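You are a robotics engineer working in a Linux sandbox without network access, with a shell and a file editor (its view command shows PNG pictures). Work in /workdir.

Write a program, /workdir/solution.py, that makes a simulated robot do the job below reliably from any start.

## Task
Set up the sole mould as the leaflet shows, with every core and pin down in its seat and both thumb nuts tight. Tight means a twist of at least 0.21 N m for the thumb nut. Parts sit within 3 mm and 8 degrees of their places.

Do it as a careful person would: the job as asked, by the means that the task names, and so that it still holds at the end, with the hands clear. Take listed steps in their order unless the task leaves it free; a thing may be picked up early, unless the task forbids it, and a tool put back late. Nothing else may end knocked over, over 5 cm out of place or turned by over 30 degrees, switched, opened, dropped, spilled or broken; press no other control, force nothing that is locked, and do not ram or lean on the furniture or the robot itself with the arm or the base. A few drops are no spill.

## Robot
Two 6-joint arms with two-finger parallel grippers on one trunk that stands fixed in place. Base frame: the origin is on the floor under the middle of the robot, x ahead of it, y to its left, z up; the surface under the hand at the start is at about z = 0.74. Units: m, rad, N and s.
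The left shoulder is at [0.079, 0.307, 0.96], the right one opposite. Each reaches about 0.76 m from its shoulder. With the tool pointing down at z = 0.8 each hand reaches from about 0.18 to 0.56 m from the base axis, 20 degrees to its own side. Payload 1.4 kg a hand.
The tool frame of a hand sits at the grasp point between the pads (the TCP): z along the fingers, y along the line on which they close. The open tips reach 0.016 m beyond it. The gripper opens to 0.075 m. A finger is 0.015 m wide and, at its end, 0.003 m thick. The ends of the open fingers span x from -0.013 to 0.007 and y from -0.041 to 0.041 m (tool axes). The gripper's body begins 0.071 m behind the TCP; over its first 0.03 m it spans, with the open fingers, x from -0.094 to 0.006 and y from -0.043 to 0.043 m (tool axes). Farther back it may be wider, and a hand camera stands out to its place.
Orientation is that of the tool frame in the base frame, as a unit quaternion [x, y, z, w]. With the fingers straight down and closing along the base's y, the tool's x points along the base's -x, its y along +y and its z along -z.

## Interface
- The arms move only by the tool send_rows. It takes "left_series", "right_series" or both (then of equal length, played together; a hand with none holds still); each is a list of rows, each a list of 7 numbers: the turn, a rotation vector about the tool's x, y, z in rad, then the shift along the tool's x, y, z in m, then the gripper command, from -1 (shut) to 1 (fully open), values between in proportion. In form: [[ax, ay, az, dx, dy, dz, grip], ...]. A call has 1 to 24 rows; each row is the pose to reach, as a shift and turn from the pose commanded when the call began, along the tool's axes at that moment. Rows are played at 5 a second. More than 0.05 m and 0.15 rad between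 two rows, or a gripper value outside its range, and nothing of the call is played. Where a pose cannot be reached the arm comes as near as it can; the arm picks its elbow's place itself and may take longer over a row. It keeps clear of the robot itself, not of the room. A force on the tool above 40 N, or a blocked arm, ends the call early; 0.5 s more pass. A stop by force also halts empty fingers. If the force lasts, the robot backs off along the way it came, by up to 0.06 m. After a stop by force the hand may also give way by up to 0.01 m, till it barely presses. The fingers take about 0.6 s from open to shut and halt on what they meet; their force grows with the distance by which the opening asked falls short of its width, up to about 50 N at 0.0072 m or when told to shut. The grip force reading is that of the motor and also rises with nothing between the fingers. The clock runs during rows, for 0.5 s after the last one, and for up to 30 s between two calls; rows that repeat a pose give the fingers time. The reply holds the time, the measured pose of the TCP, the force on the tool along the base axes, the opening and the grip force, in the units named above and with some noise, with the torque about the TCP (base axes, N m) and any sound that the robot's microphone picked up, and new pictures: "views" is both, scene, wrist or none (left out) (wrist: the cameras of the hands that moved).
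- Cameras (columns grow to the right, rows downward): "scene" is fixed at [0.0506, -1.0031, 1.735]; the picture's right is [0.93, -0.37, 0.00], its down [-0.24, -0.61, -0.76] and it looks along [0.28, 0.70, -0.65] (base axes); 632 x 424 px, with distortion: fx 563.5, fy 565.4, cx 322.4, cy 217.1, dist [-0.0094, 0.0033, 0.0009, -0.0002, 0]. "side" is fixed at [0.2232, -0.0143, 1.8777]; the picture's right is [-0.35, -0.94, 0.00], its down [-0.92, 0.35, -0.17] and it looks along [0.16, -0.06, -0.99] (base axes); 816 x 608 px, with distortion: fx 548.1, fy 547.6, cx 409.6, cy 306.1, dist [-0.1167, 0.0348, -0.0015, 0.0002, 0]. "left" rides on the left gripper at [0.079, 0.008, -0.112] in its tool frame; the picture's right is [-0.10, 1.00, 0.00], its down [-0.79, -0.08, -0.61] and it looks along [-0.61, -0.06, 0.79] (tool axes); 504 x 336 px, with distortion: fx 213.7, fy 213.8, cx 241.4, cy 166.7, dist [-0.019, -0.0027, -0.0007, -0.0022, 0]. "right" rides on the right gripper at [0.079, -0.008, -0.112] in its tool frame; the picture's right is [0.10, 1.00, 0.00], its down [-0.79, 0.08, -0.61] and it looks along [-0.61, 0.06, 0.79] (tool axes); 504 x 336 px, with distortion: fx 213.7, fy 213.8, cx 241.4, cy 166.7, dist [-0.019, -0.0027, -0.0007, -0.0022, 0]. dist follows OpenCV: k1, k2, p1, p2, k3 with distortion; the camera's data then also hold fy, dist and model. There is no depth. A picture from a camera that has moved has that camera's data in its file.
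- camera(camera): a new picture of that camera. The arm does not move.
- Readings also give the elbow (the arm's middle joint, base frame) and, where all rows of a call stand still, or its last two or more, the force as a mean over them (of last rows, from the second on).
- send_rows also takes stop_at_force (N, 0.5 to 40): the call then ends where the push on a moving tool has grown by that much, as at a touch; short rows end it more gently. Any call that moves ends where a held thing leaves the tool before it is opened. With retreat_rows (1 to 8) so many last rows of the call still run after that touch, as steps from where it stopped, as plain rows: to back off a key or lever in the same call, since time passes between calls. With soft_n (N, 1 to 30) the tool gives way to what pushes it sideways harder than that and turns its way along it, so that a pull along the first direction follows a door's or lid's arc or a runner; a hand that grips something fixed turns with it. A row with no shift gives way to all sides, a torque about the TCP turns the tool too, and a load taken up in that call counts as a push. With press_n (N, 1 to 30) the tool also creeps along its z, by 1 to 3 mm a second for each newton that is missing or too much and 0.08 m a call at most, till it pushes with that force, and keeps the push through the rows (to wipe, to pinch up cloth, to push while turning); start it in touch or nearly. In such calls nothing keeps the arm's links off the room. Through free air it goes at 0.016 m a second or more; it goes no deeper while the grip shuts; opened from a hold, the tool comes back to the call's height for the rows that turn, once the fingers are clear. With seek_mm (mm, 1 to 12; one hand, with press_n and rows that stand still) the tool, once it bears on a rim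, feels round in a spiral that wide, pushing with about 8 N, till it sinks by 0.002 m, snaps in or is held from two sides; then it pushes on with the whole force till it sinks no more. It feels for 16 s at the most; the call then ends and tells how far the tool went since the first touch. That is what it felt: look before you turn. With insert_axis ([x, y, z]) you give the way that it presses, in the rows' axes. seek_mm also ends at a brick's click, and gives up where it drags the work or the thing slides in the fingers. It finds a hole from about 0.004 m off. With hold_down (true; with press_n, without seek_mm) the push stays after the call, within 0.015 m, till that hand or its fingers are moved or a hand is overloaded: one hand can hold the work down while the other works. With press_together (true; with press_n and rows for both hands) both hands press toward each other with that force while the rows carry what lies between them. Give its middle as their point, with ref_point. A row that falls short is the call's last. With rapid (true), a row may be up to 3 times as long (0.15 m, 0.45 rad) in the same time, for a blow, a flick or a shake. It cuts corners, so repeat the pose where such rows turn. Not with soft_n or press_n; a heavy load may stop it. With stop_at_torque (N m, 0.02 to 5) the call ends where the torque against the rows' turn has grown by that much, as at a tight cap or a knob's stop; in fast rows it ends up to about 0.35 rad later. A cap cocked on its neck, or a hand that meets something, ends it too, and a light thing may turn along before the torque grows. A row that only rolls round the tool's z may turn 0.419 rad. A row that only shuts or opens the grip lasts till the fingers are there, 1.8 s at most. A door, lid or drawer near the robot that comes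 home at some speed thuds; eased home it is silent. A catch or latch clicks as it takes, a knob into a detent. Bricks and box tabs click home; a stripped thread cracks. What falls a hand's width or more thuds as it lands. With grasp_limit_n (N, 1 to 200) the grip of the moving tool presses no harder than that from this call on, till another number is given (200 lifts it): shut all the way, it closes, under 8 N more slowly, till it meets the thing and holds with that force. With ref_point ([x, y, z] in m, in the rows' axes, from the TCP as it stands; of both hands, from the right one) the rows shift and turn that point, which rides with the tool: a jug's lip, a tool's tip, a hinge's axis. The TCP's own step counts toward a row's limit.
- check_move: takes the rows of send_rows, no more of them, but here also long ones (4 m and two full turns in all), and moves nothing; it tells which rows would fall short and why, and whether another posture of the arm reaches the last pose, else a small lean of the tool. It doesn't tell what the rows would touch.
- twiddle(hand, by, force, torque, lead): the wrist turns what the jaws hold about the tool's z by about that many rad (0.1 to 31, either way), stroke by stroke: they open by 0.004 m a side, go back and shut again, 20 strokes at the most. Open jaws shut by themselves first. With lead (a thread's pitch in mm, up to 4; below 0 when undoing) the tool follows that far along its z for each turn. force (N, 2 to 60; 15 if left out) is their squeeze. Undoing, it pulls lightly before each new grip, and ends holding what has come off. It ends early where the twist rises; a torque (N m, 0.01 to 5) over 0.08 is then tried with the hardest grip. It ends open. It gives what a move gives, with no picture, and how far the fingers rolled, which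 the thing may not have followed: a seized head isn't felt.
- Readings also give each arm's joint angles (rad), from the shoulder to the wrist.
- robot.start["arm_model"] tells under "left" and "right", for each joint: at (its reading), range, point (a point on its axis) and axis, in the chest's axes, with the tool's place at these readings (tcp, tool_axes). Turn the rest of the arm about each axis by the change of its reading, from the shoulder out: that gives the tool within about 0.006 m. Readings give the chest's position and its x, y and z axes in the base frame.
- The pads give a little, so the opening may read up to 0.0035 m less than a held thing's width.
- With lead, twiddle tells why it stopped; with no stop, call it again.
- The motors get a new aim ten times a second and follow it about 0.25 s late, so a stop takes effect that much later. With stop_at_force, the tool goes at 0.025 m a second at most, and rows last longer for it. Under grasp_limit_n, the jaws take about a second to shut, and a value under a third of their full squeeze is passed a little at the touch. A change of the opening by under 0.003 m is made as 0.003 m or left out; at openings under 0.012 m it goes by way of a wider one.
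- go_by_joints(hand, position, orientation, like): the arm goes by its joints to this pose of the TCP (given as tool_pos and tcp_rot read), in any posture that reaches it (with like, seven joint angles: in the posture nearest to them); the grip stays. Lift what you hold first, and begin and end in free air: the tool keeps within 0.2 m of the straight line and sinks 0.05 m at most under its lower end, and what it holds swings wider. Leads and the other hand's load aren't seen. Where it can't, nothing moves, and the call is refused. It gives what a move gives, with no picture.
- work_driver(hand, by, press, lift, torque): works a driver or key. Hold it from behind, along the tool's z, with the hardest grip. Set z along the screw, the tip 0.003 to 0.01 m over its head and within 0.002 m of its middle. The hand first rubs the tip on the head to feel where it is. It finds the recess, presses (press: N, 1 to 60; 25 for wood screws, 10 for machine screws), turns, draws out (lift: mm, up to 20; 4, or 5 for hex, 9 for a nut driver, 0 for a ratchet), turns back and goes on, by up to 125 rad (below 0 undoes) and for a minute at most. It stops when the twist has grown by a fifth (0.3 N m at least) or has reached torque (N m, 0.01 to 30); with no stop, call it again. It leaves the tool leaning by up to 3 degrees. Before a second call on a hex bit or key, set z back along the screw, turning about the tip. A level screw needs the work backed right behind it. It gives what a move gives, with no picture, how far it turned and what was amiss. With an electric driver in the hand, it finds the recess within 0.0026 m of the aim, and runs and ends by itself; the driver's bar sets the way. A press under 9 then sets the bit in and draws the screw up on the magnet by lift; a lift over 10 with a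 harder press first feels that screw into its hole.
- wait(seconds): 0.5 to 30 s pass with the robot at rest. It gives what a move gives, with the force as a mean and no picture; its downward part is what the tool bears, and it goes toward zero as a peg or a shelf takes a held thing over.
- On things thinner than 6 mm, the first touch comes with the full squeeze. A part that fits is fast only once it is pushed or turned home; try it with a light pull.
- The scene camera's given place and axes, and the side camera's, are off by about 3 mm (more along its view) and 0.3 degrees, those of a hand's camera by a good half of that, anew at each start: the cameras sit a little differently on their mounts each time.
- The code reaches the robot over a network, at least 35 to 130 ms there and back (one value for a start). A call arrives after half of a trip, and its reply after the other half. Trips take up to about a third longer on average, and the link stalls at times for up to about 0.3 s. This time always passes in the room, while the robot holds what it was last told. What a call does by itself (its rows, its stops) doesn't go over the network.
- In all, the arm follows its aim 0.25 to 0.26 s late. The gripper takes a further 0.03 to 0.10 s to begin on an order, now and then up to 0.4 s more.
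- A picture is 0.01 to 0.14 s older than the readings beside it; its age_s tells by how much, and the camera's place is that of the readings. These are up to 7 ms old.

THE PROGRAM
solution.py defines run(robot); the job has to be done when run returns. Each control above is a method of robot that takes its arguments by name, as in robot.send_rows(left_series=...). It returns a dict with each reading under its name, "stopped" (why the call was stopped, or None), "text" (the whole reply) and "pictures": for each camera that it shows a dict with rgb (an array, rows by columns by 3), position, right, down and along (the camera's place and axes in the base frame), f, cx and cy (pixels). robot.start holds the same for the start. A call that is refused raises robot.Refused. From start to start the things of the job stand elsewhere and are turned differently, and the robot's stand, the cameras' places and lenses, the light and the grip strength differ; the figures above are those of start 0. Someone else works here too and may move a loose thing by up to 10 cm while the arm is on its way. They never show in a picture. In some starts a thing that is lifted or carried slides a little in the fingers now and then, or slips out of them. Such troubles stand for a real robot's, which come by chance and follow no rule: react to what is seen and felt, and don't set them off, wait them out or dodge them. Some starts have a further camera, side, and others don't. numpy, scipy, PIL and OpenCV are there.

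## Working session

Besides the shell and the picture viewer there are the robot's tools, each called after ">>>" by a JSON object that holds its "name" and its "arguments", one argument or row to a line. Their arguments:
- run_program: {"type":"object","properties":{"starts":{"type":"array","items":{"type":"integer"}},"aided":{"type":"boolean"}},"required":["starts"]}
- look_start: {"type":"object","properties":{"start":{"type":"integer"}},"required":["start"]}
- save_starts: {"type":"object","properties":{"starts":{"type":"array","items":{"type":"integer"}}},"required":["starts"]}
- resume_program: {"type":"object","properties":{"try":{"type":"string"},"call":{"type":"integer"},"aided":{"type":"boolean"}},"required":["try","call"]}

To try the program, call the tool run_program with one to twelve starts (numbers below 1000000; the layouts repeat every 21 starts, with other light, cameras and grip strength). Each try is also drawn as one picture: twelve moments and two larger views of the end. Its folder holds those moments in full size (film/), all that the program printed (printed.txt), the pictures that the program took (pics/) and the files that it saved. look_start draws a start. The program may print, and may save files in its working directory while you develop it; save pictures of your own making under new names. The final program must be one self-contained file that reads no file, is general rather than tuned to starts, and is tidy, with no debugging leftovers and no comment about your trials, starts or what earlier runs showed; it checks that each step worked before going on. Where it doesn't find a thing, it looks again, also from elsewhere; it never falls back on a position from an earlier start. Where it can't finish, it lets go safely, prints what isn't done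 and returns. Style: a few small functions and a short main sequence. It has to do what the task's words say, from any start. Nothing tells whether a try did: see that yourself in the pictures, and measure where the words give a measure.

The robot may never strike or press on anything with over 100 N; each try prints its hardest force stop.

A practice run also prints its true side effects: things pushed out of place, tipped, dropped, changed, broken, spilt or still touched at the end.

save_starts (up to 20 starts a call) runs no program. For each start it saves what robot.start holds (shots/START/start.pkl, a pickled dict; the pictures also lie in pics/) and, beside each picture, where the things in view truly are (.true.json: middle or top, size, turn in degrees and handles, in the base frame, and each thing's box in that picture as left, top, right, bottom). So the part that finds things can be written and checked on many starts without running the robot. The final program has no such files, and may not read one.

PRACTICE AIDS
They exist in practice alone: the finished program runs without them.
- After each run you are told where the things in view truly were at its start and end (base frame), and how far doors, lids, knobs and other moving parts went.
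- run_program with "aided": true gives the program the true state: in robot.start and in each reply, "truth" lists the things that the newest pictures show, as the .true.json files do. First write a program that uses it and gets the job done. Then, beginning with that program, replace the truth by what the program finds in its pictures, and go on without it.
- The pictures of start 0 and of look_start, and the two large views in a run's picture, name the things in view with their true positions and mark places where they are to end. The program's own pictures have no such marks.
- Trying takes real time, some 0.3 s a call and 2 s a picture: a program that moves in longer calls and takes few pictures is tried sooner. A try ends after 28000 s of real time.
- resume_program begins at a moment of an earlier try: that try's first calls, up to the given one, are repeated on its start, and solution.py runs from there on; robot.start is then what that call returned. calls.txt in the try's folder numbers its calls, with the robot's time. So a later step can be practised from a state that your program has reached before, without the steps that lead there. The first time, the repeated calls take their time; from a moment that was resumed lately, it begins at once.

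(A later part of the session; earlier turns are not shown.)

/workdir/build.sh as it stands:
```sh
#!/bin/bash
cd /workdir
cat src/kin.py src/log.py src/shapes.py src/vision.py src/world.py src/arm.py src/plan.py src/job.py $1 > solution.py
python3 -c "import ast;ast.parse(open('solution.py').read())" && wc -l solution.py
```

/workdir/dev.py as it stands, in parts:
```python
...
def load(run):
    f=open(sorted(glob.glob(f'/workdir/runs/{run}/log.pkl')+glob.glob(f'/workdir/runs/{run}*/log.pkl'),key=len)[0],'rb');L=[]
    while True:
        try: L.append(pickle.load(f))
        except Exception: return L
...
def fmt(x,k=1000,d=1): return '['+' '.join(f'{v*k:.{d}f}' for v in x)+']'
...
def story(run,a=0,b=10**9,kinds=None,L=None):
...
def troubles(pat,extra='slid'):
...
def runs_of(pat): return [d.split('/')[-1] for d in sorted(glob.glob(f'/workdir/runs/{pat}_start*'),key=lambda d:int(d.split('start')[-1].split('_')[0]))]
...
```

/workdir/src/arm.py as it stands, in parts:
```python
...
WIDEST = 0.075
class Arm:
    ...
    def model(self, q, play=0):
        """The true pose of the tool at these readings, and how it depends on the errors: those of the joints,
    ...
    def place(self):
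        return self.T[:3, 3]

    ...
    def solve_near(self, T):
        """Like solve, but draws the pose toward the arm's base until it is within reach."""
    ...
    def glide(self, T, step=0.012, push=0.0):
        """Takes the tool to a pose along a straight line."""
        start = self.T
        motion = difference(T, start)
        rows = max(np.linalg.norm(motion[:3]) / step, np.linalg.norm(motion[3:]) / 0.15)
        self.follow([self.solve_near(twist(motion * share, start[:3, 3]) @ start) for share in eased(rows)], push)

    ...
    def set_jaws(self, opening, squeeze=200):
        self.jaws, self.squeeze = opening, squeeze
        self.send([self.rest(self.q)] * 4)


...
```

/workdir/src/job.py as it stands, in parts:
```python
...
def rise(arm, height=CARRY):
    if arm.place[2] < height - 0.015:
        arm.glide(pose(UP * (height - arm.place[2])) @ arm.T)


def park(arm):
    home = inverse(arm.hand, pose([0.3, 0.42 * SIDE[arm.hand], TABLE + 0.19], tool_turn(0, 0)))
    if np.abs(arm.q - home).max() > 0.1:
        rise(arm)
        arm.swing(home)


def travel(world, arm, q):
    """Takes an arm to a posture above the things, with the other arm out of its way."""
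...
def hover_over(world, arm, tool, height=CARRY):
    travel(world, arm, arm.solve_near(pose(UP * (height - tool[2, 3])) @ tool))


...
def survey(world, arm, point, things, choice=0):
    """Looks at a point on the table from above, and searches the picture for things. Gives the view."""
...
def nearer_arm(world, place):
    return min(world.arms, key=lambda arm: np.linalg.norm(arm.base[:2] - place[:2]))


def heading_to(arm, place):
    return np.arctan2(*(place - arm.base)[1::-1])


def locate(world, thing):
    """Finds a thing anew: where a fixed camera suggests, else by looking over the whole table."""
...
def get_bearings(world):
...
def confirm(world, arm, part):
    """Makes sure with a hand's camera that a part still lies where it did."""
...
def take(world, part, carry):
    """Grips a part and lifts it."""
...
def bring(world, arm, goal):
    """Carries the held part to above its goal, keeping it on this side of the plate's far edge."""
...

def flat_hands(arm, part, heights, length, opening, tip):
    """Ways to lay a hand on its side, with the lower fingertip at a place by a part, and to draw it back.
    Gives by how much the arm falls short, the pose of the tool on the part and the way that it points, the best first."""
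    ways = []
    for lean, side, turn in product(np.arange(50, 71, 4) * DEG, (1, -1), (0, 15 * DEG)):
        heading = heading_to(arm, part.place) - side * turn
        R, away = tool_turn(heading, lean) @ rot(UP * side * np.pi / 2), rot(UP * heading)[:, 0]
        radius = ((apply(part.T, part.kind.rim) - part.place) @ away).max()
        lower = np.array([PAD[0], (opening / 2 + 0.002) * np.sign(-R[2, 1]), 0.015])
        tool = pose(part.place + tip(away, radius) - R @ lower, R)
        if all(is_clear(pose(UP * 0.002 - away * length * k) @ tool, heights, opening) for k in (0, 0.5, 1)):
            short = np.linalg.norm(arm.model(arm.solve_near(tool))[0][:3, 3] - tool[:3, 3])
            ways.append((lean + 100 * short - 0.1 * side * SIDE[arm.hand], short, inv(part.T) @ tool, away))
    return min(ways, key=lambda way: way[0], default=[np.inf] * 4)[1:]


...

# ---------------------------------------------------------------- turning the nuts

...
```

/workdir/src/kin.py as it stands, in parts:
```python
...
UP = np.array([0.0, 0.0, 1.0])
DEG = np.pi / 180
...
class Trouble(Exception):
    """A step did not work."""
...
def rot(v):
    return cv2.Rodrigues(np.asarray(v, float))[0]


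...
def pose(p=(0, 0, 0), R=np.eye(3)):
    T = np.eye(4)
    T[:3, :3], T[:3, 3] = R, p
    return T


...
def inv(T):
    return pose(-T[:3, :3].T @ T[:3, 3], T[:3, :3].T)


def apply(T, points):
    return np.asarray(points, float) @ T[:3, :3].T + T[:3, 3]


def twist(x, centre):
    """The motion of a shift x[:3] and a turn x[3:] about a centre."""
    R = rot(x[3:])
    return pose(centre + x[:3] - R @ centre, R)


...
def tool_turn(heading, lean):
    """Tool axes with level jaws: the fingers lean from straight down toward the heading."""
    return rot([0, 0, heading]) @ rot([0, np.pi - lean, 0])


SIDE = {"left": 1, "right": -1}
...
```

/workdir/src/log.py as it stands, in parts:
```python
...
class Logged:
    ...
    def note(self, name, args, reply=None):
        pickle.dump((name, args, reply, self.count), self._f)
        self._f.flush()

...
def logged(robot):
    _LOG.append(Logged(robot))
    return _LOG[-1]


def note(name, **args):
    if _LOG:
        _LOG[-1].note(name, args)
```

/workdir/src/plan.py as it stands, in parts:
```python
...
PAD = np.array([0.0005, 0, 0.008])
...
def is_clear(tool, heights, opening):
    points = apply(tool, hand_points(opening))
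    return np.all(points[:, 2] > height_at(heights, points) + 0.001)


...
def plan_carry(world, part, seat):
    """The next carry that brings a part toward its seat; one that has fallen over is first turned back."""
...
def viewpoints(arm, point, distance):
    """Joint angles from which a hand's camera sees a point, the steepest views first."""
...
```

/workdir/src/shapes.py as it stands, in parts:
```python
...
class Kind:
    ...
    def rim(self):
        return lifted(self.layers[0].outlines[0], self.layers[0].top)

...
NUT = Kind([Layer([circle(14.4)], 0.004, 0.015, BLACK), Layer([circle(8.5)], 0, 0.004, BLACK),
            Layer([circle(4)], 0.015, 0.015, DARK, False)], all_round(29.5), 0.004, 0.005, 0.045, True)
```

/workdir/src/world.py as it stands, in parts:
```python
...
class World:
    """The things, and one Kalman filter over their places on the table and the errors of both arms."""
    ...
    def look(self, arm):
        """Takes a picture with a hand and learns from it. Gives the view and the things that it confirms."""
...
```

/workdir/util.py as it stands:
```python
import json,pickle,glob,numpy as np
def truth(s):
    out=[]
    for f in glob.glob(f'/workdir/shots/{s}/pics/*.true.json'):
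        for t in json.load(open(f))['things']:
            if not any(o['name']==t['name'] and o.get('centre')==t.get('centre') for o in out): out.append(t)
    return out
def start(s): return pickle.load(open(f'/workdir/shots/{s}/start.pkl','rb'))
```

```bash
cd /workdir; cat dev.py; cat exp/e5.py; ls; ls runs | tail -30
```

```text
import sys,os,glob,json,pickle,time
sys.path.insert(0,'/workdir')
from util import *
for _f in ('kin','log','shapes','vision','world','arm','plan','job'):
    if os.path.exists(f'/workdir/src/{_f}.py'): exec(compile(open(f'/workdir/src/{_f}.py').read(),f'src/{_f}.py','exec'))
np.set_printoptions(suppress=True,linewidth=200,precision=4)
def raw(v): return np.clip(v.rgb,0,255).astype(np.uint8)
def ortho(v,T,xr,yr,res):
    xs=np.arange(xr[0],xr[1],res);ys=np.arange(yr[1],yr[0],-res)
    X,Y=np.meshgrid(xs,ys)
    uv=v.project(apply(T,np.stack([X,Y,0*X],-1))).astype(np.float32)
    return cv2.remap(raw(v),uv[...,0],uv[...,1],cv2.INTER_CUBIC)
def save(name,im,k=1):
    if k!=1: im=cv2.resize(im,None,fx=k,fy=k,interpolation=cv2.INTER_CUBIC if k>1 else cv2.INTER_AREA)
    cv2.imwrite(f'/workdir/v/{name}.png',im[...,::-1] if im.ndim==3 else im)
def grid(ims,n):
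    ims=list(ims)
    while len(ims)%n: ims.append(np.zeros_like(ims[0]))
    return np.vstack([np.hstack(ims[i:i+n]) for i in range(0,len(ims),n)])
def load(run):
    f=open(sorted(glob.glob(f'/workdir/runs/{run}/log.pkl')+glob.glob(f'/workdir/runs/{run}*/log.pkl'),key=len)[0],'rb');L=[]
    while True:
        try: L.append(pickle.load(f))
        except Exception: return L
gam=lambda im,g=0.6:(255*(im/255.)**g).astype(np.uint8)
def draw(v,E,k=3,g=0.7,col=(255,0,0),im=None):
    if im is None: im=cv2.resize(gam(raw(v),g),None,fx=k,fy=k,interpolation=cv2.INTER_CUBIC)
    at=v.project(E[:,:3]);at=at[lookup(v.blocked,at)==0]
    for u in np.rint((at+0.5)*k-0.5).astype(int):
        if 0<=u[0]<im.shape[1] and 0<=u[1]<im.shape[0]: im[u[1]:u[1]+1+(k>3),u[0]:u[0]+1+(k>3)]=col
    return im
class Fake:
    def __init__(s,st): s.start=st
def true_world(s):
    w=World(Fake(start(s)));w.put(w.plate,flat(0.579,-0.05,TABLE,-np.pi/2));tr=truth(s)
    key=lambda n:'heel' if 'heel' in n else 'nut' if 'nut' in n else n.replace('mould ','')
    for t in w.things[1:]:
        if t.parent is None:
            for o in tr:
                if key(o['name'])==key(t.name): w.put(t,flat(*o['centre'][:2],TABLE,o['yaw']*DEG));tr.remove(o);break
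    return w
def lean_of(H): return np.arctan2(-H[2,0],-H[2,2])/DEG
def fmt(x,k=1000,d=1): return '['+' '.join(f'{v*k:.{d}f}' for v in x)+']'
def xyz(T): return fmt(T[:3,3])+f' yaw {np.arctan2(T[1,0],T[0,0])/DEG:.0f} tilt {np.arccos(np.clip(T[2,2],-1,1))/DEG:.1f}'
def story(run,a=0,b=10**9,kinds=None,L=None):
    for n,g,r,c in L or load(run):
        if not a<=c<=b: continue
        if r and r.get('stopped'): print(c,'STOPPED',r['stopped'])
        if r and n!='start':
            for k in r:
                if 'sound' in k or 'heard' in k: print(c,k,r[k])
        if kinds and n not in kinds.split(): continue
        if n=='learn': print(c,n,g['thing'],f"sur {g['surprise']:.0f} sh {g['share']:.2f} len {g['length']:.0f}",fmt(g['motion']))
        elif n=='state': print(c,n,g['hand'][0],fmt(g['tool'][:3,3]),'q',fmt(g['q'],1000,0),'lag',fmt(g['aim']-g['rest'],1000,0),f"{g['opening']*1000:.1f}")
        elif n=='plan': print(c,n,g['thing'],g['hand'],f"lean {lean_of(g['hold']):.0f} head {g['grip'][2]/DEG:.0f} cost {g['cost']:.1f}",g['final'])
        elif n=='look': print(c,n,g['hand'],g['seen'])
        elif r is None and n!='send':
            print(c,n,*[f'{k}='+(xyz(v) if getattr(v,'shape',0)==(4,4) else fmt(v) if isinstance(v,np.ndarray) else f'{v:.3g}' if isinstance(v,float) else str(v)) for k,v in g.items() if k not in('weighted','q','hand','held')])
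KINDS={t.name:t.kind for t in list_seats(None,None)};KINDS.update({'plate':PLATE,'pin rack':RACK})
def looks(run,L=None):
    out={};pic=None
    for n,g,r,c in L or load(run):
        if n=='camera': pic=r['pictures'][g['camera']];tr=r.get('truth')
        if n=='look': out[c]=dict(g,pic=pic,truth=tr,c=c)
    return out
def view_of(g):
    v=View(g['pic']);v.T=g['cam'];v.blocked=hand_mask(v,g['tool'],g['opening']);return v
def overlay(g,k=2,crop=None,lines=True,gm=0.7):
    v=view_of(g);im=cv2.resize(gam(g['pic']['rgb'],gm),None,fx=k,fy=k,interpolation=cv2.INTER_CUBIC)
    if lines:
        for n,T in g['things'].items(): draw(v,v.edges(KINDS[n].layers,T),k,im=im,col=(0,255,255) if n==g['held'] else (255,0,0))
    if crop: im=np.ascontiguousarray(im[crop[1]*k:crop[3]*k,crop[0]*k:crop[2]*k])
    cv2.putText(im,str(g['c']),(3,16),0,0.6,(255,255,0),2);return im
KEY=lambda n:next(k for k in ['heel','left toe','right toe','stamp','strap','bush','left ring','right ring','nut','rack','plate',''] if k in n.replace('mould ',''))
MID={'heel':(0,-0.0005,.0105),'left toe':(0,0,.0095),'right toe':(0,0,.0095),'stamp':(0,0,.0145),'strap':(0,0,.015),'bush':(0,0,.014),'left ring':(0,-0.0018,.009),'right ring':(0,-0.0018,.009),'nut':(0,0,.0075),'rack':(0,0,0.01)}
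def true_of(g,name,T=None):
    T=g['things'][name] if T is None else T;p=apply(flat(0.579,-0.05,TABLE,-np.pi/2)@inv(g['things']['plate'])@T,MID[KEY(name)]);C=[o for o in g['truth'] or [] if KEY(o['name'])==KEY(name) and 'centre' in o]
    if C:
        o=min(C,key=lambda o:np.linalg.norm(o['centre']-p));return o,np.array(o['centre'])-p
    return None,None
def heldstory(run,L=None,a=0,b=10**9):
    last=None;LK=looks(run,L)
    for c,g in LK.items():
        if g['held'] and a<=c<=b:
            o,d=true_of(g,g['held']);T=g['things'][g['held']]
            if g['held']!=last: print();print(g['held'],end=': ');prev=None
            last=g['held']
            if o is None: print(c,'none',end=' | ');continue
            cur=np.r_[d*1000,(o['tilt']-np.arccos(min(1,T[2,2]))/DEG)/1.5]
            if prev is None or np.abs(cur-prev).max()>1.3: print(c,fmt(d),f"t{o['tilt']:.0f}/{np.arccos(min(1,T[2,2]))/DEG:.0f}",end=' | ');prev=cur
    print()
def slides(run,L=None,thr=1.5):
    """true in-hand change from the first picture after the grasp"""
    L=L or load(run);LK=looks(run,L);took=[(c,g) for n,g,r,c in L if n=='took']
    for c0,t in took:
        out=[];prev=None
        for c,g in LK.items():
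            if c<c0: continue
            if c>c0 and g['held']!=t['thing']: break
            if g['q'][2]<-0.98: continue
            T=g['tool']@t['local'];o,d=true_of(g,t['thing'],T)
            if o is None or np.linalg.norm(d)>0.03: continue
            dy=(o['yaw']-yaw_of(T)/DEG+180)%360-180
            cur=np.r_[d*1000,(o['tilt']-np.arccos(min(1,T[2,2]))/DEG)/1.5]
            if prev is None or np.abs(cur-prev).max()>thr: out.append(f"{c} z{T[2,3]*1000:.0f} {fmt(d,1000,0)} t{o['tilt']:.0f}/{np.arccos(min(1,T[2,2]))/DEG:.0f}");prev=cur
        print(KEY(t['thing']),' | '.join(out[:6]))
def troubles(pat,extra='slid'):
    for d in sorted(glob.glob(f'/workdir/runs/{pat}_start*'),key=lambda d:int(d.split('start')[-1].split('_')[0])):
        L=load(d.split('/')[-1]);out=[];last=None
        for n,g,r,c in L:
            t=None
            if r and n!='start' and r.get('heard'): t=f"<{r['heard']}>"
            if n=='trouble': t=f"{KEY(g['thing'])}: {g['text'].split('): ')[-1][:28]}"
            if n=='slid' and 'slid' in extra: t=f"SLID {KEY(g['thing'])} {g['near']:.2f}>{g['far']:.2f} {fmt(g['by'],1000,0)}"
            if t: out.append(f'{c}' if t==last else f'| {c} {t}');last=t
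        print(d.split('/')[-1],*out)
def runs_of(pat): return [d.split('/')[-1] for d in sorted(glob.glob(f'/workdir/runs/{pat}_start*'),key=lambda d:int(d.split('start')[-1].split('_')[0]))]
def entries(pat):
    """per part: pushes of each entry"""
    for run in runs_of(pat):
        out='';n_trim=0
        for n,g,r,c in load(run):
            if n=='took': out+=' '+KEY(g['thing']).split()[-1][:2]+':';n_trim=0
            if n=='trim': n_trim+=1
            if n=='lowered': out+=f'({n_trim})';n_trim=0
            if n=='pushed': out+='p'
        print(run,out,c)

FORCE_PINCH = True
def run(robot):
    robot = logged(robot)
    world = World(robot)
    for arm in world.arms:
        arm.anchor()
    locate(world, world.plate)
    arm = world.arms[0]
    calibrate(world, arm)
    survey(world, arm, [0.55, 0.33], world.things)
    nuts = world.parts[-2:]
    for n in nuts:
        if not n.known: locate(world, n)
    nut = max(nuts, key=lambda n: n.place[0])
    other = min(nuts, key=lambda n: n.place[0])
    carry = plan_carry(world, other, world.seats[-2])
    take(world, other, carry); deliver(world, arm, carry.goal)
    drag(world, nut)
build.sh
dev.py
ed.py
exp
kin0.py
old
pics
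runs
shots
solution.py
src
start0
util.py
v
010_start4
010_start6
011_start0
011_start1
011_start10
011_start12
011_start14
011_start2
011_start3
011_start4
011_start5
011_start6
011_start7
011_start9
012_start0
012_start1
012_start11
012_start13
012_start14
012_start15
012_start16
012_start3
012_start4
012_start7
012_start8
012_start9
013_start0
013_start1
013_start14
013_start22
```

```bash
cd /workdir; python3 - <<'E'
exec(open('dev.py').read())
for r in runs_of('013'):
    print(r); story(r,kinds='drag hook trouble')
troubles('012')
E
df -h /workdir | tail -1; du -sh runs
```

```text
013_start0
44 drag lean=66 short=-0.0375 pinch=True
47 hook error=[1.4 0.6 2.3 0.4 -7.6 1.0] elbow=-0.352
50 hook error=[0.7 -1.5 3.3 1.5 -7.9 -2.4] elbow=-0.372
52 hook error=[-1.4 0.2 -4.0 2.2 12.2 -1.8] elbow=-0.392
54 hook error=[-1.5 -2.2 -4.0 -0.6 14.3 -5.0] elbow=-0.491
58 hook error=[-1.0 2.4 -2.7 3.0 10.2 -0.1] elbow=-0.103
61 hook error=[-1.3 1.9 -1.1 2.3 8.8 -0.9] elbow=-0.0174
013_start1
42 drag lean=66 short=-0.005 pinch=True
45 hook error=[1.2 0.4 3.4 1.8 -5.4 2.1] elbow=-0.654
48 hook error=[0.6 0.0 3.0 1.5 -6.7 1.1] elbow=-0.698
50 hook error=[-0.4 0.3 -1.5 0.7 10.5 4.2] elbow=-0.72
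52 hook error=[-1.7 -1.5 -1.1 -1.5 8.1 1.1] elbow=-0.921
56 hook error=[2.4 2.2 -5.8 -3.7 25.7 13.7] elbow=-0.292
59 hook error=[-0.3 -1.4 0.4 0.7 0.1 -1.4] elbow=-0.217
013_start14
44 drag lean=66 short=-0.0316 pinch=True
013_start22
012_start0
012_start1 | 388 left ring: the held thing left the tool | 676 nut: it is nowhere to be seen 712 748 784 820 856 892 928 964 1000 1036 1072
012_start3 | 106 SLID heel 0.00>0.70 [-0 -0 -9 2 5 -3] | 142 left toe: the arm was blocked; the com 145 | 223 SLID right toe 0.00>0.60 [0 -0 -5 -25 32 10] | 223 right toe: it has shifted in the finger | 225 SLID right toe 0.00>0.71 [-0 0 -2 7 25 9] | 521 nut: the force on the tool passed | 524 nut: it is not where it was | 545 nut: the force on the tool passed 674
012_start4
012_start7
012_start8
012_start9 | 167 stamp: the held thing left the tool
012_start11 | 590 nut: it doesn't go into its seat
012_start13 | 359 bush: the held thing left the tool | 405 bush: it is nowhere to be seen 449 493 537 581 625 669 713 757 801 845 889 933
012_start14
012_start15
012_start16 | 300 strap: it doesn't sit in its seat
/dev/vda        252G   13G   69G  16% /
9.6G	runs
```

```bash
cd /workdir; cp -r src old/src5; cat ed.py; python3 - <<'E'
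from ed import *
s=open('src/job.py').read()
a=s.index('def flat_hands'); b=s.index('# ---------------------------------------------------------------- turning the nuts')
new='''def flat_hand(world, arm, part, length, leans, tip):
    """Finds how to lay a hand on its side, with the lower fingertip at a place by a part, and to draw it back.
    Gives the pose of the tool on the part and the way that it points; both are None where the arm falls short."""
    heights, ways = world.heights([part]), [(np.inf, None, None)]
    for lean, side, turn in product(leans, (1, -1), (0, 15 * DEG)):
        heading = heading_to(arm, part.place) - side * turn
        R, away = tool_turn(heading, lean) @ rot(UP * side * np.pi / 2), rot(UP * heading)[:, 0]
        ahead, up = tip(((apply(part.T, part.kind.rim) - part.place) @ away).max())
        lower = np.array([PAD[0], (arm.jaws / 2 + 0.002) * np.sign(-R[2, 1]), 0.015])
        tool = pose(part.place + away * ahead + UP * up - R @ lower, R)
        short = np.linalg.norm(arm.model(arm.solve_near(tool))[0][:3, 3] - tool[:3, 3])
        if short < 0.005 and all(is_clear(pose(UP * 0.002 - away * length * k) @ tool, heights, arm.jaws) for k in (0, 0.5, 1)):
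            ways.append((lean + 100 * short - 0.1 * side * SIDE[arm.hand], inv(part.T) @ tool, away))
    return min(ways, key=lambda way: way[0])[1:]


def drag(world, part):
    """Draws a part that no grip reaches nearer: hooked by its far edge, or else pinched by its near rim."""
    arm, top = nearer_arm(world, part.place), part.kind.layers[0].top
    arm.jaws, length = 0, np.linalg.norm((part.place - arm.base)[:2]) - 0.6
    hold, away = flat_hand(world, arm, part, length, np.arange(50, 71, 4) * DEG, lambda radius: (radius + 0.009, top - 0.004))
    pinch = hold is None and part.kind is NUT
    if pinch:
        arm.jaws, length = 0.022, 0.05
        hold, away = flat_hand(world, arm, part, length, [66 * DEG], lambda radius: (0.006 - radius, 0))
    if hold is None or length < 0.03:
        raise Trouble("no grip reaches it")
    note("drag", lean=np.arccos(-hold[2, 2]) / DEG, pinch=pinch)  # dev

    def move(back, up, push=0.0):
        arm.glide(pose(UP * up - away * back) @ part.T @ hold, 0.008, push)

    hover_over(world, arm, part.T @ hold)
    confirm(world, arm, part)
    move(0.012 * pinch, 0.025)
    world.look(arm)
    move(0.012 * pinch, 0.01)
    move(0.012 * pinch, -0.002, 1.5)
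    if pinch:
        move(0, -0.002, 1)
        arm.set_jaws(0, 8)
        move(length, 0.002)
        arm.set_jaws(0.022)
        move(length + 0.015, 0.002)
    else:
        move(length, -0.002, 1.5 + 15 * part.kind.mass)
    place, part.local = part.place - away * length, None
    rise(arm)
    survey(world, arm, place, [part])


'''
open('src/job.py','w').write(s[:a]+new+s[b:])
E
python3 - <<'E'
exec(open('/workdir/dev.py').read())
for pat in ('009','010','011','012'):
  for run in runs_of(pat):
    L=load(run); took=None
    for i,(n,g,r,c) in enumerate(L):
        if n=='took': took=(c,g['thing'])
        if n=='state': st=g
        if n=='trouble' and ('left the tool' in g['text'] or 'slipped' in g['text']): print(run,c,took,fmt(st['tool'][:3,3]))
E
```

```text
def sub(f,a,b,n=1):
    p=f'/workdir/src/{f}.py';s=open(p).read()
    assert s.count(a)>=1,(f,a)
    assert n==0 or s.count(a)==n,(f,a,s.count(a))
    open(p,'w').write(s.replace(a,b))
def fn(f,name,new):
    """replaces a function or method"""
    import ast
    p=f'/workdir/src/{f}.py';s=open(p).read();L=s.split('\n')
    N=[n for n in ast.walk(ast.parse(s)) if isinstance(n,(ast.FunctionDef,ast.ClassDef)) and n.name==name]
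    assert len(N)==1,(name,len(N));n=N[0]
    a=min([n.lineno]+[d.lineno for d in n.decorator_list])-1;b=n.end_lineno
    if not new:
        while L[a-1]=='': a-=1
    open(p,'w').write('\n'.join(L[:a]+(new.strip('\n').split('\n') if new else [])+L[b:]))
010_start0 193 (189, 'right toe core') [558.7 323.7 858.6]
010_start0 541 (537, 'sprue bush') [608.4 -453.8 846.5]
010_start0 1174 (1019, 'left thumb nut') [490.3 -122.8 812.2]
010_start4 215 (211, 'right toe core') [572.4 297.8 848.1]
010_start4 1062 (912, 'left thumb nut') [495.0 -115.2 810.6]
010_start6 930 (830, 'left thumb nut') [491.7 -135.6 808.7]
010_start6 938 (830, 'left thumb nut') [492.5 -133.3 808.7]
010_start6 946 (830, 'left thumb nut') [496.4 -129.0 809.5]
010_start6 954 (830, 'left thumb nut') [497.3 -128.0 809.3]
010_start10 89 (85, 'right heel core') [440.4 227.2 854.7]
010_start14 940 (842, 'left thumb nut') [470.5 -1.3 808.6]
011_start0 82 (77, 'right heel core') [400.8 116.9 858.6]
011_start0 229 (227, 'left toe core') [575.2 407.3 807.4]
011_start0 1449 (1447, 'left thumb nut') [681.9 253.9 786.8]
011_start4 288 (281, 'left strap pin of the right sole') [587.4 -91.2 812.1]
011_start7 127 (125, 'left toe core') [567.7 403.3 811.4]
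011_start7 201 (199, 'right toe core') [369.8 17.9 808.5]
011_start9 317 (315, 'sprue bush') [581.0 -464.6 806.8]
012_start1 388 (383, 'left ring') [307.7 -414.8 930.3]
012_start9 167 (164, 'left size stamp') [478.5 -392.4 807.4]
012_start13 359 (354, 'sprue bush') [571.0 -399.1 852.3]
```

```bash
cd /workdir; cat > exp/e6.py <<'E'


def run(robot):
    robot = logged(robot)
    world = World(robot)
    get_bearings(world)
    rng = np.random.default_rng(int(abs(world.plate.place[0]) * 1e9) % 100000)
    for part, seat in list(zip(world.parts, world.seats)):
        if not part.kind.round:
            continue
        try:
            if not part.known:
                locate(world, part.parent or part)
            carry = plan_carry(world, part, seat)
            if not carry.arm:
                continue
            take(world, part, carry)
            arm = carry.arm
            if rng.random() < 0.2:
                bring(world, arm, carry.goal)
            arm.glide(twist(np.r_[rng.uniform(-0.03, 0.03, 2), rng.uniform(-0.02, 0.01), rng.uniform(-0.15, 0.15, 3)], arm.place) @ arm.T)
            arm.held = part.parent = part.local = None
            arm.set_jaws(WIDEST)
        except Trouble as t:
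            note("trouble", thing=part.name, text=str(t))
            for arm in world.arms:
                arm.held = None
            part.parent = part.local = None
    for arm in world.arms:
        park(arm)
    truth = []
    for name in set(robot.start["pictures"]) - set(SIDE):
        truth = max(truth, robot.camera(camera=name)["truth"], key=len)
    for o in sorted(truth, key=lambda o: o.get("centre", [0, 0])[1]):
        if any(k in o["name"] for k in ("stamp", "strap", "bush", "nut")) and "centre" in o:
            p = np.array(o["centre"])
            print(o["name"], p, o.get("tilt"))
            arm = nearer_arm(world, p)
            for k, distance in enumerate((0.3, 0.2, 0.17)):
                views = viewpoints(arm, p + np.r_[rng.uniform(-0.05, 0.05, 2) * (k == 0), 0], distance)
                if views:
                    with suppress(Trouble):
                        travel(world, arm, views[(k == 2) * 7 % len(views)])
                        world.look(arm)
E
./build.sh exp/e6.py
```

```text
1646 solution.py
```

>>> {"name": "run_program", "arguments": {
  "starts": [0,2,5,6,8,10,12,17],
  "aided": true
}}

```text
start 0: the program ran to its end; ended at 329 s after 200 calls; force stops 0; side effects: none; picture: runs/014_start0/film.png
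truly, at the start (base frame, m): heel core middle [0.394, 0.298, 0.75], turned -113.0 degrees; left toe core middle [0.573, 0.394, 0.749], turned -110.0 degrees; size stamp middle [0.51, -0.391, 0.761], turned -115.0 degrees; strap pin middle [0.55, -0.409, 0.761], turned -115.0 degrees; strap pin middle [0.533, -0.445, 0.761], turned -115.0 degrees; left mould ring middle [0.469, 0.168, 0.749], turned -100.0 degrees; heel core middle [0.461, 0.294, 0.75], turned -86.0 degrees; right toe core middle [0.563, 0.312, 0.749], turned -101.0 degrees; size stamp middle [0.493, -0.427, 0.761], turned -115.0 degrees; strap pin middle [0.586, -0.426, 0.761], turned -115.0 degrees; strap pin middle [0.569, -0.462, 0.761], turned -115.0 degrees; right mould ring middle [0.558, -0.253, 0.749], turned -97.0 degrees; sprue bush middle [0.616, -0.462, 0.76], turned -115.0 degrees; thumb nut middle [0.66, 0.232, 0.747], turned -95.0 degrees; thumb nut middle [0.783, 0.235, 0.747], turned -55.0 degrees; pin rack middle [0.558, -0.435, 0.75], turned -115.0 degrees
truly, at the end (base frame, m): heel core middle [0.394, 0.298, 0.75], turned -113.0 degrees; left toe core middle [0.573, 0.394, 0.749], turned -110.0 degrees; size stamp middle [0.579, -0.01, 0.787], turned -84.0 degrees; strap pin middle [0.576, -0.336, 0.746], turned -29.0 degrees; strap pin middle [0.564, -0.023, 0.787], turned -83.0 degrees; left mould ring middle [0.469, 0.168, 0.749], turned -100.0 degrees; heel core middle [0.461, 0.294, 0.75], turned -86.0 degrees; right toe core middle [0.563, 0.312, 0.749], turned -101.0 degrees; size stamp middle [0.482, -0.53, 0.749], turned 162.0 degrees; strap pin middle [0.621, -0.37, 0.746], turned 164.0 degrees; strap pin middle [0.591, -0.453, 0.775], turned -111.0 degrees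; right mould ring middle [0.558, -0.253, 0.749], turned -97.0 degrees; sprue bush middle [0.619, -0.459, 0.768], turned -138.0 degrees; thumb nut middle [0.687, 0.301, 0.747], turned -11.0 degrees; thumb nut middle [0.783, 0.235, 0.747], turned -55.0 degrees; pin rack middle [0.559, -0.436, 0.75], turned -115.0 degrees
size stamp [ 0.482 -0.53   0.749] 90
sprue bush [ 0.619 -0.459  0.768] 41
strap pin [ 0.591 -0.453  0.775] 0
strap pin [ 0.621 -0.37   0.746] 90
strap pin [ 0.576 -0.336  0.746] 90
strap pin [ 0.564 -0.023  0.787] 0
size stamp [ 0.579 -0.01   0.787] 0
thumb nut [0.783 0.235 0.747] 0
thumb nut [0.687 0.301 0.747] 0

start 2: the program ran to its end; ended at 286 s after 183 calls; force stops 0; side effects: none; picture: runs/014_start2/film.png
truly, at the start (base frame, m): heel core middle [0.424, 0.265, 0.75], turned -90.0 degrees; left toe core middle [0.579, 0.392, 0.749], turned -57.0 degrees; size stamp middle [0.402, -0.382, 0.761], turned -99.0 degrees; strap pin middle [0.445, -0.389, 0.761], turned -99.0 degrees; strap pin middle [0.439, -0.429, 0.761], turned -99.0 degrees; left mould ring middle [0.581, 0.153, 0.749], turned -93.0 degrees; heel core middle [0.441, 0.355, 0.75], turned -55.0 degrees; right toe core middle [0.585, 0.273, 0.749], turned -90.0 degrees; size stamp middle [0.395, -0.422, 0.761], turned -99.0 degrees; strap pin middle [0.484, -0.396, 0.761], turned -99.0 degrees; strap pin middle [0.478, -0.435, 0.761], turned -99.0 degrees; right mould ring middle [0.491, -0.256, 0.749], turned -90.0 degrees; sprue bush middle [0.523, -0.423, 0.76], turned -99.0 degrees; thumb nut middle [0.72, 0.307, 0.747], turned -90.0 degrees; thumb nut middle [0.712, 0.382, 0.747], turned -98.0 degrees; pin rack middle [0.46, -0.412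, 0.75], turned -99.0 degrees
truly, at the end (base frame, m): heel core middle [0.424, 0.265, 0.75], turned -90.0 degrees; left toe core middle [0.579, 0.392, 0.749], turned -57.0 degrees; size stamp middle [0.406, -0.375, 0.775], turned -102.0 degrees; strap pin middle [0.531, 0.063, 0.778], turned -84.0 degrees; strap pin middle [0.432, -0.429, 0.775], turned -103.0 degrees; left mould ring middle [0.581, 0.153, 0.749], turned -93.0 degrees; heel core middle [0.441, 0.355, 0.75], turned -55.0 degrees; right toe core middle [0.585, 0.273, 0.749], turned -90.0 degrees; size stamp middle [0.442, -0.411, 0.769], turned -104.0 degrees; strap pin middle [0.547, -0.069, 0.778], turned -125.0 degrees; strap pin middle [0.487, -0.443, 0.775], turned -93.0 degrees; right mould ring middle [0.491, -0.256, 0.749], turned -90.0 degrees; sprue bush middle [0.541, -0.422, 0.774], turned -102.0 degrees; thumb nut middle [0.72, 0.307, 0.747], turned -90.0 degrees; thumb nut middle [0.712, 0.382, 0.747], turned -98.0 degrees; pin rack middle [0.46, -0.411, 0.75], turned -99.0 degrees
strap pin [ 0.487 -0.443  0.775] 0
strap pin [ 0.432 -0.429  0.775] 0
sprue bush [ 0.541 -0.422  0.774] 0
size stamp [ 0.442 -0.411  0.769] 90
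size stamp [ 0.406 -0.375  0.775] 0
strap pin [ 0.547 -0.069  0.778] 90
strap pin [0.531 0.063 0.778] 90
thumb nut [0.72  0.307 0.747] 0
thumb nut [0.712 0.382 0.747] 0

start 5: the program ran to its end; ended at 322 s after 194 calls; force stops 0; side effects: none; picture: runs/014_start5/film.png
truly, at the start (base frame, m): heel core middle [0.369, 0.263, 0.75], turned -112.0 degrees; left toe core middle [0.572, 0.406, 0.749], turned -108.0 degrees; size stamp middle [0.377, -0.418, 0.761], turned -67.0 degrees; strap pin middle [0.418, -0.401, 0.761], turned -67.0 degrees; strap pin middle [0.433, -0.438, 0.761], turned -67.0 degrees; left mould ring middle [0.609, 0.151, 0.749], turned -78.0 degrees; heel core middle [0.406, 0.374, 0.75], turned -95.0 degrees; right toe core middle [0.548, 0.317, 0.749], turned -98.0 degrees; size stamp middle [0.393, -0.454, 0.761], turned -67.0 degrees; strap pin middle [0.455, -0.385, 0.761], turned -67.0 degrees; strap pin middle [0.47, -0.422, 0.761], turned -67.0 degrees; right mould ring middle [0.602, -0.269, 0.749], turned -88.0 degrees; sprue bush middle [0.501, -0.387, 0.76], turned -67.0 degrees; thumb nut middle [0.698, 0.296, 0.747], turned -65.0 degrees; thumb nut middle [0.772, 0.367, 0.747], turned -117.0 degrees; pin rack middle [0.442, -0.412, 0.75], turned -67.0 degrees
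truly, at the end (base frame, m): heel core middle [0.369, 0.263, 0.75], turned -112.0 degrees; left toe core middle [0.572, 0.406, 0.749], turned -108.0 degrees; size stamp middle [0.384, -0.415, 0.775], turned -68.0 degrees; strap pin middle [0.431, -0.39, 0.766], turned -126.0 degrees; strap pin middle [0.579, -0.046, 0.778], turned -47.0 degrees; left mould ring middle [0.609, 0.151, 0.749], turned -78.0 degrees; heel core middle [0.406, 0.374, 0.75], turned -95.0 degrees; right toe core middle [0.548, 0.317, 0.749], turned -98.0 degrees; size stamp middle [0.609, -0.105, 0.778], turned -91.0 degrees; strap pin middle [0.582, -0.071, 0.787], turned -95.0 degrees; strap pin middle [0.471, -0.39, 0.775], turned -69.0 degrees; right mould ring middle [0.602, -0.269, 0.749], turned -88.0 degrees; sprue bush middle [0.492, -0.389, 0.774], turned -74.0 degrees; thumb nut middle [0.27, 0.016, 0.754], turned -28.0 degrees; thumb nut middle [0.772, 0.367, 0.747], turned -117.0 degrees; pin rack middle [0.441, -0.41, 0.75], turned -68.0 degrees
size stamp [ 0.384 -0.415  0.775] 0
strap pin [ 0.431 -0.39   0.766] 90
strap pin [ 0.471 -0.39   0.775] 0
sprue bush [ 0.492 -0.389  0.774] 0
size stamp [ 0.609 -0.105  0.778] 105
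strap pin [ 0.582 -0.071  0.787] 0
strap pin [ 0.579 -0.046  0.778] 90
thumb nut [0.27  0.016 0.754] 90
thumb nut [0.772 0.367 0.747] 0

start 6: the program ran to its end; ended at 321 s after 208 calls; force stops 0; side effects: none; picture: runs/014_start6/film.png
truly, at the start (base frame, m): heel core middle [0.41, 0.268, 0.75], turned -99.0 degrees; left toe core middle [0.574, 0.384, 0.749], turned -88.0 degrees; size stamp middle [0.496, -0.457, 0.761], turned -63.0 degrees; strap pin middle [0.535, -0.436, 0.761], turned -63.0 degrees; strap pin middle [0.553, -0.472, 0.761], turned -63.0 degrees; left mould ring middle [0.526, 0.177, 0.749], turned -90.0 degrees; heel core middle [0.459, 0.367, 0.75], turned -43.0 degrees; right toe core middle [0.575, 0.305, 0.749], turned -109.0 degrees; size stamp middle [0.514, -0.492, 0.761], turned -63.0 degrees; strap pin middle [0.571, -0.418, 0.761], turned -63.0 degrees; strap pin middle [0.589, -0.454, 0.761], turned -63.0 degrees; right mould ring middle [0.46, -0.266, 0.749], turned -112.0 degrees; sprue bush middle [0.617, -0.417, 0.76], turned -63.0 degrees; thumb nut middle [0.692, 0.298, 0.747], turned -83.0 degrees; thumb nut middle [0.663, 0.397, 0.747], turned -81.0 degrees; pin rack middle [0.56, -0.446, 0.75], turned -63.0 degrees
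truly, at the end (base frame, m): heel core middle [0.41, 0.268, 0.75], turned -99.0 degrees; left toe core middle [0.574, 0.384, 0.749], turned -88.0 degrees; size stamp middle [0.478, -0.397, 0.749], turned 29.0 degrees; strap pin middle [0.557, -0.423, 0.766], turned -111.0 degrees; strap pin middle [0.601, -0.025, 0.787], turned 1.0 degrees; left mould ring middle [0.526, 0.177, 0.749], turned -90.0 degrees; heel core middle [0.459, 0.367, 0.75], turned -43.0 degrees; right toe core middle [0.575, 0.305, 0.749], turned -109.0 degrees; size stamp middle [0.548, -0.517, 0.755], turned 77.0 degrees; strap pin middle [0.572, -0.414, 0.761], turned -61.0 degrees; strap pin middle [0.605, -0.531, 0.746], turned -4.0 degrees; right mould ring middle [0.46, -0.266, 0.749], turned -112.0 degrees; sprue bush middle [0.56, -0.37, 0.754], turned -91.0 degrees; thumb nut middle [0.734, 0.374, 0.747], turned -28.0 degrees; thumb nut middle [0.812, 0.381, 0.747], turned 48.0 degrees; pin rack middle [0.561, -0.442, 0.75], turned -63.0 degrees
strap pin [ 0.605 -0.531  0.746] 90
size stamp [ 0.548 -0.517  0.755] 180
strap pin [ 0.557 -0.423  0.766] 90
strap pin [ 0.572 -0.414  0.761] 0
size stamp [ 0.478 -0.397  0.749] 90
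sprue bush [ 0.56  -0.37   0.754] 180
strap pin [ 0.601 -0.025  0.787] 0
thumb nut [0.734 0.374 0.747] 180
thumb nut [0.812 0.381 0.747] 0

start 8: the program ran to its end; ended at 330 s after 200 calls; force stops 0; side effects: none; picture: runs/014_start8/film.png
truly, at the start (base frame, m): heel core middle [0.357, 0.202, 0.75], turned -88.0 degrees; left toe core middle [0.598, 0.416, 0.749], turned -97.0 degrees; size stamp middle [0.487, -0.429, 0.761], turned -63.0 degrees; strap pin middle [0.526, -0.409, 0.761], turned -63.0 degrees; strap pin middle [0.544, -0.445, 0.761], turned -63.0 degrees; left mould ring middle [0.546, 0.158, 0.749], turned -91.0 degrees; heel core middle [0.477, 0.404, 0.75], turned -85.0 degrees; right toe core middle [0.576, 0.311, 0.749], turned -94.0 degrees; size stamp middle [0.505, -0.465, 0.761], turned -63.0 degrees; strap pin middle [0.562, -0.391, 0.761], turned -63.0 degrees; strap pin middle [0.58, -0.426, 0.761], turned -63.0 degrees; right mould ring middle [0.538, -0.273, 0.749], turned -90.0 degrees; sprue bush middle [0.608, -0.389, 0.76], turned -63.0 degrees; thumb nut middle [0.747, 0.301, 0.747], turned -76.0 degrees; thumb nut middle [0.696, 0.262, 0.747], turned -94.0 degrees; pin rack middle [0.551, -0.419, 0.75], turned -63.0 degrees
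truly, at the end (base frame, m): heel core middle [0.357, 0.202, 0.75], turned -88.0 degrees; left toe core middle [0.598, 0.416, 0.749], turned -97.0 degrees; size stamp middle [0.476, -0.436, 0.775], turned -56.0 degrees; strap pin middle [0.448, -0.335, 0.746], turned -129.0 degrees; strap pin middle [0.555, -0.43, 0.775], turned -56.0 degrees; left mould ring middle [0.546, 0.158, 0.749], turned -91.0 degrees; heel core middle [0.477, 0.404, 0.75], turned -85.0 degrees; right toe core middle [0.576, 0.311, 0.749], turned -94.0 degrees; size stamp middle [0.507, -0.454, 0.769], turned 171.0 degrees; strap pin middle [0.515, -0.351, 0.746], turned -146.0 degrees; strap pin middle [0.574, -0.4, 0.766], turned -129.0 degrees; right mould ring middle [0.538, -0.273, 0.749], turned -90.0 degrees; sprue bush middle [0.569, -0.072, 0.786], turned -25.0 degrees; thumb nut middle [0.747, 0.301, 0.747], turned -76.0 degrees; thumb nut middle [0.372, 0.113, 0.754], turned -119.0 degrees; pin rack middle [0.553, -0.423, 0.75], turned -64.0 degrees
size stamp [ 0.507 -0.454  0.769] 90
size stamp [ 0.476 -0.436  0.775] 0
strap pin [ 0.555 -0.43   0.775] 0
strap pin [ 0.574 -0.4    0.766] 91
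strap pin [ 0.515 -0.351  0.746] 90
strap pin [ 0.448 -0.335  0.746] 90
sprue bush [ 0.569 -0.072  0.786] 0
thumb nut [0.372 0.113 0.754] 90
thumb nut [0.747 0.301 0.747] 0

start 10: the program ran to its end; ended at 294 s after 178 calls; force stops 0; side effects: none; picture: runs/014_start10/film.png
truly, at the start (base frame, m): heel core middle [0.369, 0.181, 0.75], turned -98.0 degrees; left toe core middle [0.586, 0.389, 0.749], turned -80.0 degrees; size stamp middle [0.362, -0.409, 0.761], turned -86.0 degrees; strap pin middle [0.406, -0.406, 0.761], turned -86.0 degrees; strap pin middle [0.408, -0.446, 0.761], turned -86.0 degrees; left mould ring middle [0.681, 0.158, 0.749], turned -87.0 degrees; heel core middle [0.448, 0.224, 0.75], turned -90.0 degrees; right toe core middle [0.549, 0.281, 0.749], turned -100.0 degrees; size stamp middle [0.364, -0.449, 0.761], turned -86.0 degrees; strap pin middle [0.445, -0.404, 0.761], turned -86.0 degrees; strap pin middle [0.448, -0.443, 0.761], turned -86.0 degrees; right mould ring middle [0.583, -0.303, 0.749], turned -90.0 degrees; sprue bush middle [0.489, -0.421, 0.76], turned -86.0 degrees; thumb nut middle [0.761, 0.258, 0.747], turned -84.0 degrees; thumb nut middle [0.755, 0.37, 0.747], turned -94.0 degrees; pin rack middle [0.425, -0.425, 0.75], turned -86.0 degrees
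truly, at the end (base frame, m): heel core middle [0.369, 0.181, 0.75], turned -98.0 degrees; left toe core middle [0.586, 0.389, 0.749], turned -80.0 degrees; size stamp middle [0.368, -0.365, 0.749], turned 6.0 degrees; strap pin middle [0.559, 0.041, 0.778], turned -9.0 degrees; strap pin middle [0.402, -0.419, 0.775], turned -87.0 degrees; left mould ring middle [0.681, 0.158, 0.749], turned -87.0 degrees; heel core middle [0.448, 0.224, 0.75], turned -90.0 degrees; right toe core middle [0.549, 0.281, 0.749], turned -100.0 degrees; size stamp middle [0.396, -0.49, 0.749], turned -147.0 degrees; strap pin middle [0.638, -0.109, 0.772], turned -106.0 degrees; strap pin middle [0.561, -0.151, 0.778], turned -162.0 degrees; right mould ring middle [0.583, -0.303, 0.749], turned -90.0 degrees; sprue bush middle [0.522, -0.129, 0.779], turned 99.0 degrees; thumb nut middle [0.761, 0.258, 0.747], turned -84.0 degrees; thumb nut middle [0.755, 0.37, 0.747], turned -94.0 degrees; pin rack middle [0.424, -0.421, 0.75], turned -86.0 degrees
size stamp [ 0.396 -0.49   0.749] 90
strap pin [ 0.402 -0.419  0.775] 0
size stamp [ 0.368 -0.365  0.749] 90
strap pin [ 0.561 -0.151  0.778] 90
sprue bush [ 0.522 -0.129  0.779] 90
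strap pin [ 0.638 -0.109  0.772] 90
strap pin [0.559 0.041 0.778] 90
thumb nut [0.761 0.258 0.747] 0
thumb nut [0.755 0.37  0.747] 0

start 12: the program ran to its end; ended at 367 s after 230 calls; force stops 0; side effects: none; picture: runs/014_start12/film.png
truly, at the start (base frame, m): heel core middle [0.39, 0.225, 0.75], turned -136.0 degrees; left toe core middle [0.58, 0.396, 0.749], turned -53.0 degrees; size stamp middle [0.472, -0.393, 0.761], turned -120.0 degrees; strap pin middle [0.51, -0.416, 0.761], turned -120.0 degrees; strap pin middle [0.49, -0.45, 0.761], turned -120.0 degrees; left mould ring middle [0.567, 0.16, 0.749], turned -84.0 degrees; heel core middle [0.415, 0.384, 0.75], turned -96.0 degrees; right toe core middle [0.553, 0.28, 0.749], turned -82.0 degrees; size stamp middle [0.452, -0.428, 0.761], turned -120.0 degrees; strap pin middle [0.545, -0.436, 0.761], turned -120.0 degrees; strap pin middle [0.525, -0.47, 0.761], turned -120.0 degrees; right mould ring middle [0.592, -0.242, 0.749], turned -99.0 degrees; sprue bush middle [0.571, -0.474, 0.76], turned -120.0 degrees; thumb nut middle [0.684, 0.258, 0.747], turned -91.0 degrees; thumb nut middle [0.654, 0.32, 0.747], turned -52.0 degrees; pin rack middle [0.516, -0.442, 0.75], turned -120.0 degrees
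truly, at the end (base frame, m): heel core middle [0.39, 0.225, 0.75], turned -136.0 degrees; left toe core middle [0.58, 0.396, 0.749], turned -53.0 degrees; size stamp middle [0.469, -0.408, 0.769], turned 2.0 degrees; strap pin middle [0.569, 0.003, 0.778], turned -140.0 degrees; strap pin middle [0.425, -0.492, 0.746], turned -39.0 degrees; left mould ring middle [0.567, 0.16, 0.749], turned -84.0 degrees; heel core middle [0.415, 0.384, 0.75], turned -96.0 degrees; right toe core middle [0.553, 0.28, 0.749], turned -82.0 degrees; size stamp middle [0.453, -0.429, 0.761], turned -121.0 degrees; strap pin middle [0.524, -0.408, 0.775], turned -117.0 degrees; strap pin middle [0.537, -0.474, 0.766], turned -110.0 degrees; right mould ring middle [0.592, -0.242, 0.749], turned -99.0 degrees; sprue bush middle [0.559, -0.489, 0.773], turned -56.0 degrees; thumb nut middle [0.485, -0.184, 0.779], turned -163.0 degrees; thumb nut middle [0.467, 0.0, 0.779], turned -74.0 degrees; pin rack middle [0.517, -0.443, 0.75], turned -120.0 degrees
strap pin [ 0.425 -0.492  0.746] 90
sprue bush [ 0.559 -0.489  0.773] 90
strap pin [ 0.537 -0.474  0.766] 90
size stamp [ 0.453 -0.429  0.761] 0
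size stamp [ 0.469 -0.408  0.769] 90
strap pin [ 0.524 -0.408  0.775] 0
thumb nut [ 0.485 -0.184  0.779] 180
thumb nut [0.467 0.    0.779] 0
strap pin [0.569 0.003 0.778] 90

start 17: the program ran to its end; ended at 332 s after 223 calls; force stops 0; side effects: none; picture: runs/014_start17/film.png
truly, at the start (base frame, m): heel core middle [0.42, 0.189, 0.75], turned -136.0 degrees; left toe core middle [0.584, 0.392, 0.749], turned -79.0 degrees; size stamp middle [0.364, -0.416, 0.761], turned -81.0 degrees; strap pin middle [0.408, -0.409, 0.761], turned -81.0 degrees; strap pin middle [0.414, -0.449, 0.761], turned -81.0 degrees; left mould ring middle [0.616, 0.164, 0.749], turned -94.0 degrees; heel core middle [0.376, 0.276, 0.75], turned -100.0 degrees; right toe core middle [0.548, 0.292, 0.749], turned -99.0 degrees; size stamp middle [0.37, -0.456, 0.761], turned -81.0 degrees; strap pin middle [0.447, -0.403, 0.761], turned -81.0 degrees; strap pin middle [0.453, -0.442, 0.761], turned -81.0 degrees; right mould ring middle [0.587, -0.252, 0.749], turned -88.0 degrees; sprue bush middle [0.492, -0.416, 0.76], turned -81.0 degrees; thumb nut middle [0.615, 0.278, 0.747], turned -108.0 degrees; thumb nut middle [0.694, 0.265, 0.747], turned -108.0 degrees; pin rack middle [0.429, -0.426, 0.75], turned -81.0 degrees
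truly, at the end (base frame, m): heel core middle [0.42, 0.189, 0.75], turned -136.0 degrees; left toe core middle [0.584, 0.392, 0.749], turned -79.0 degrees; size stamp middle [0.38, -0.425, 0.769], turned 5.0 degrees; strap pin middle [0.383, -0.379, 0.746], turned -172.0 degrees; strap pin middle [0.581, 0.012, 0.787], turned -84.0 degrees; left mould ring middle [0.616, 0.164, 0.749], turned -94.0 degrees; heel core middle [0.376, 0.276, 0.75], turned -100.0 degrees; right toe core middle [0.548, 0.292, 0.749], turned -99.0 degrees; size stamp middle [0.372, -0.457, 0.761], turned -83.0 degrees; strap pin middle [0.427, -0.396, 0.775], turned -73.0 degrees; strap pin middle [0.459, -0.426, 0.775], turned -78.0 degrees; right mould ring middle [0.587, -0.252, 0.749], turned -88.0 degrees; sprue bush middle [0.601, -0.391, 0.754], turned -74.0 degrees; thumb nut middle [0.511, 0.241, 0.747], turned 132.0 degrees; thumb nut middle [0.939, 0.253, 0.747], turned -76.0 degrees; pin rack middle [0.43, -0.427, 0.75], turned -80.0 degrees
size stamp [ 0.372 -0.457  0.761] 0
strap pin [ 0.459 -0.426  0.775] 0
size stamp [ 0.38  -0.425  0.769] 90
strap pin [ 0.427 -0.396  0.775] 0
sprue bush [ 0.601 -0.391  0.754] 180
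strap pin [ 0.383 -0.379  0.746] 90
strap pin [0.581 0.012 0.787] 0
thumb nut [0.511 0.241 0.747] 180
thumb nut [0.939 0.253 0.747] 180
```

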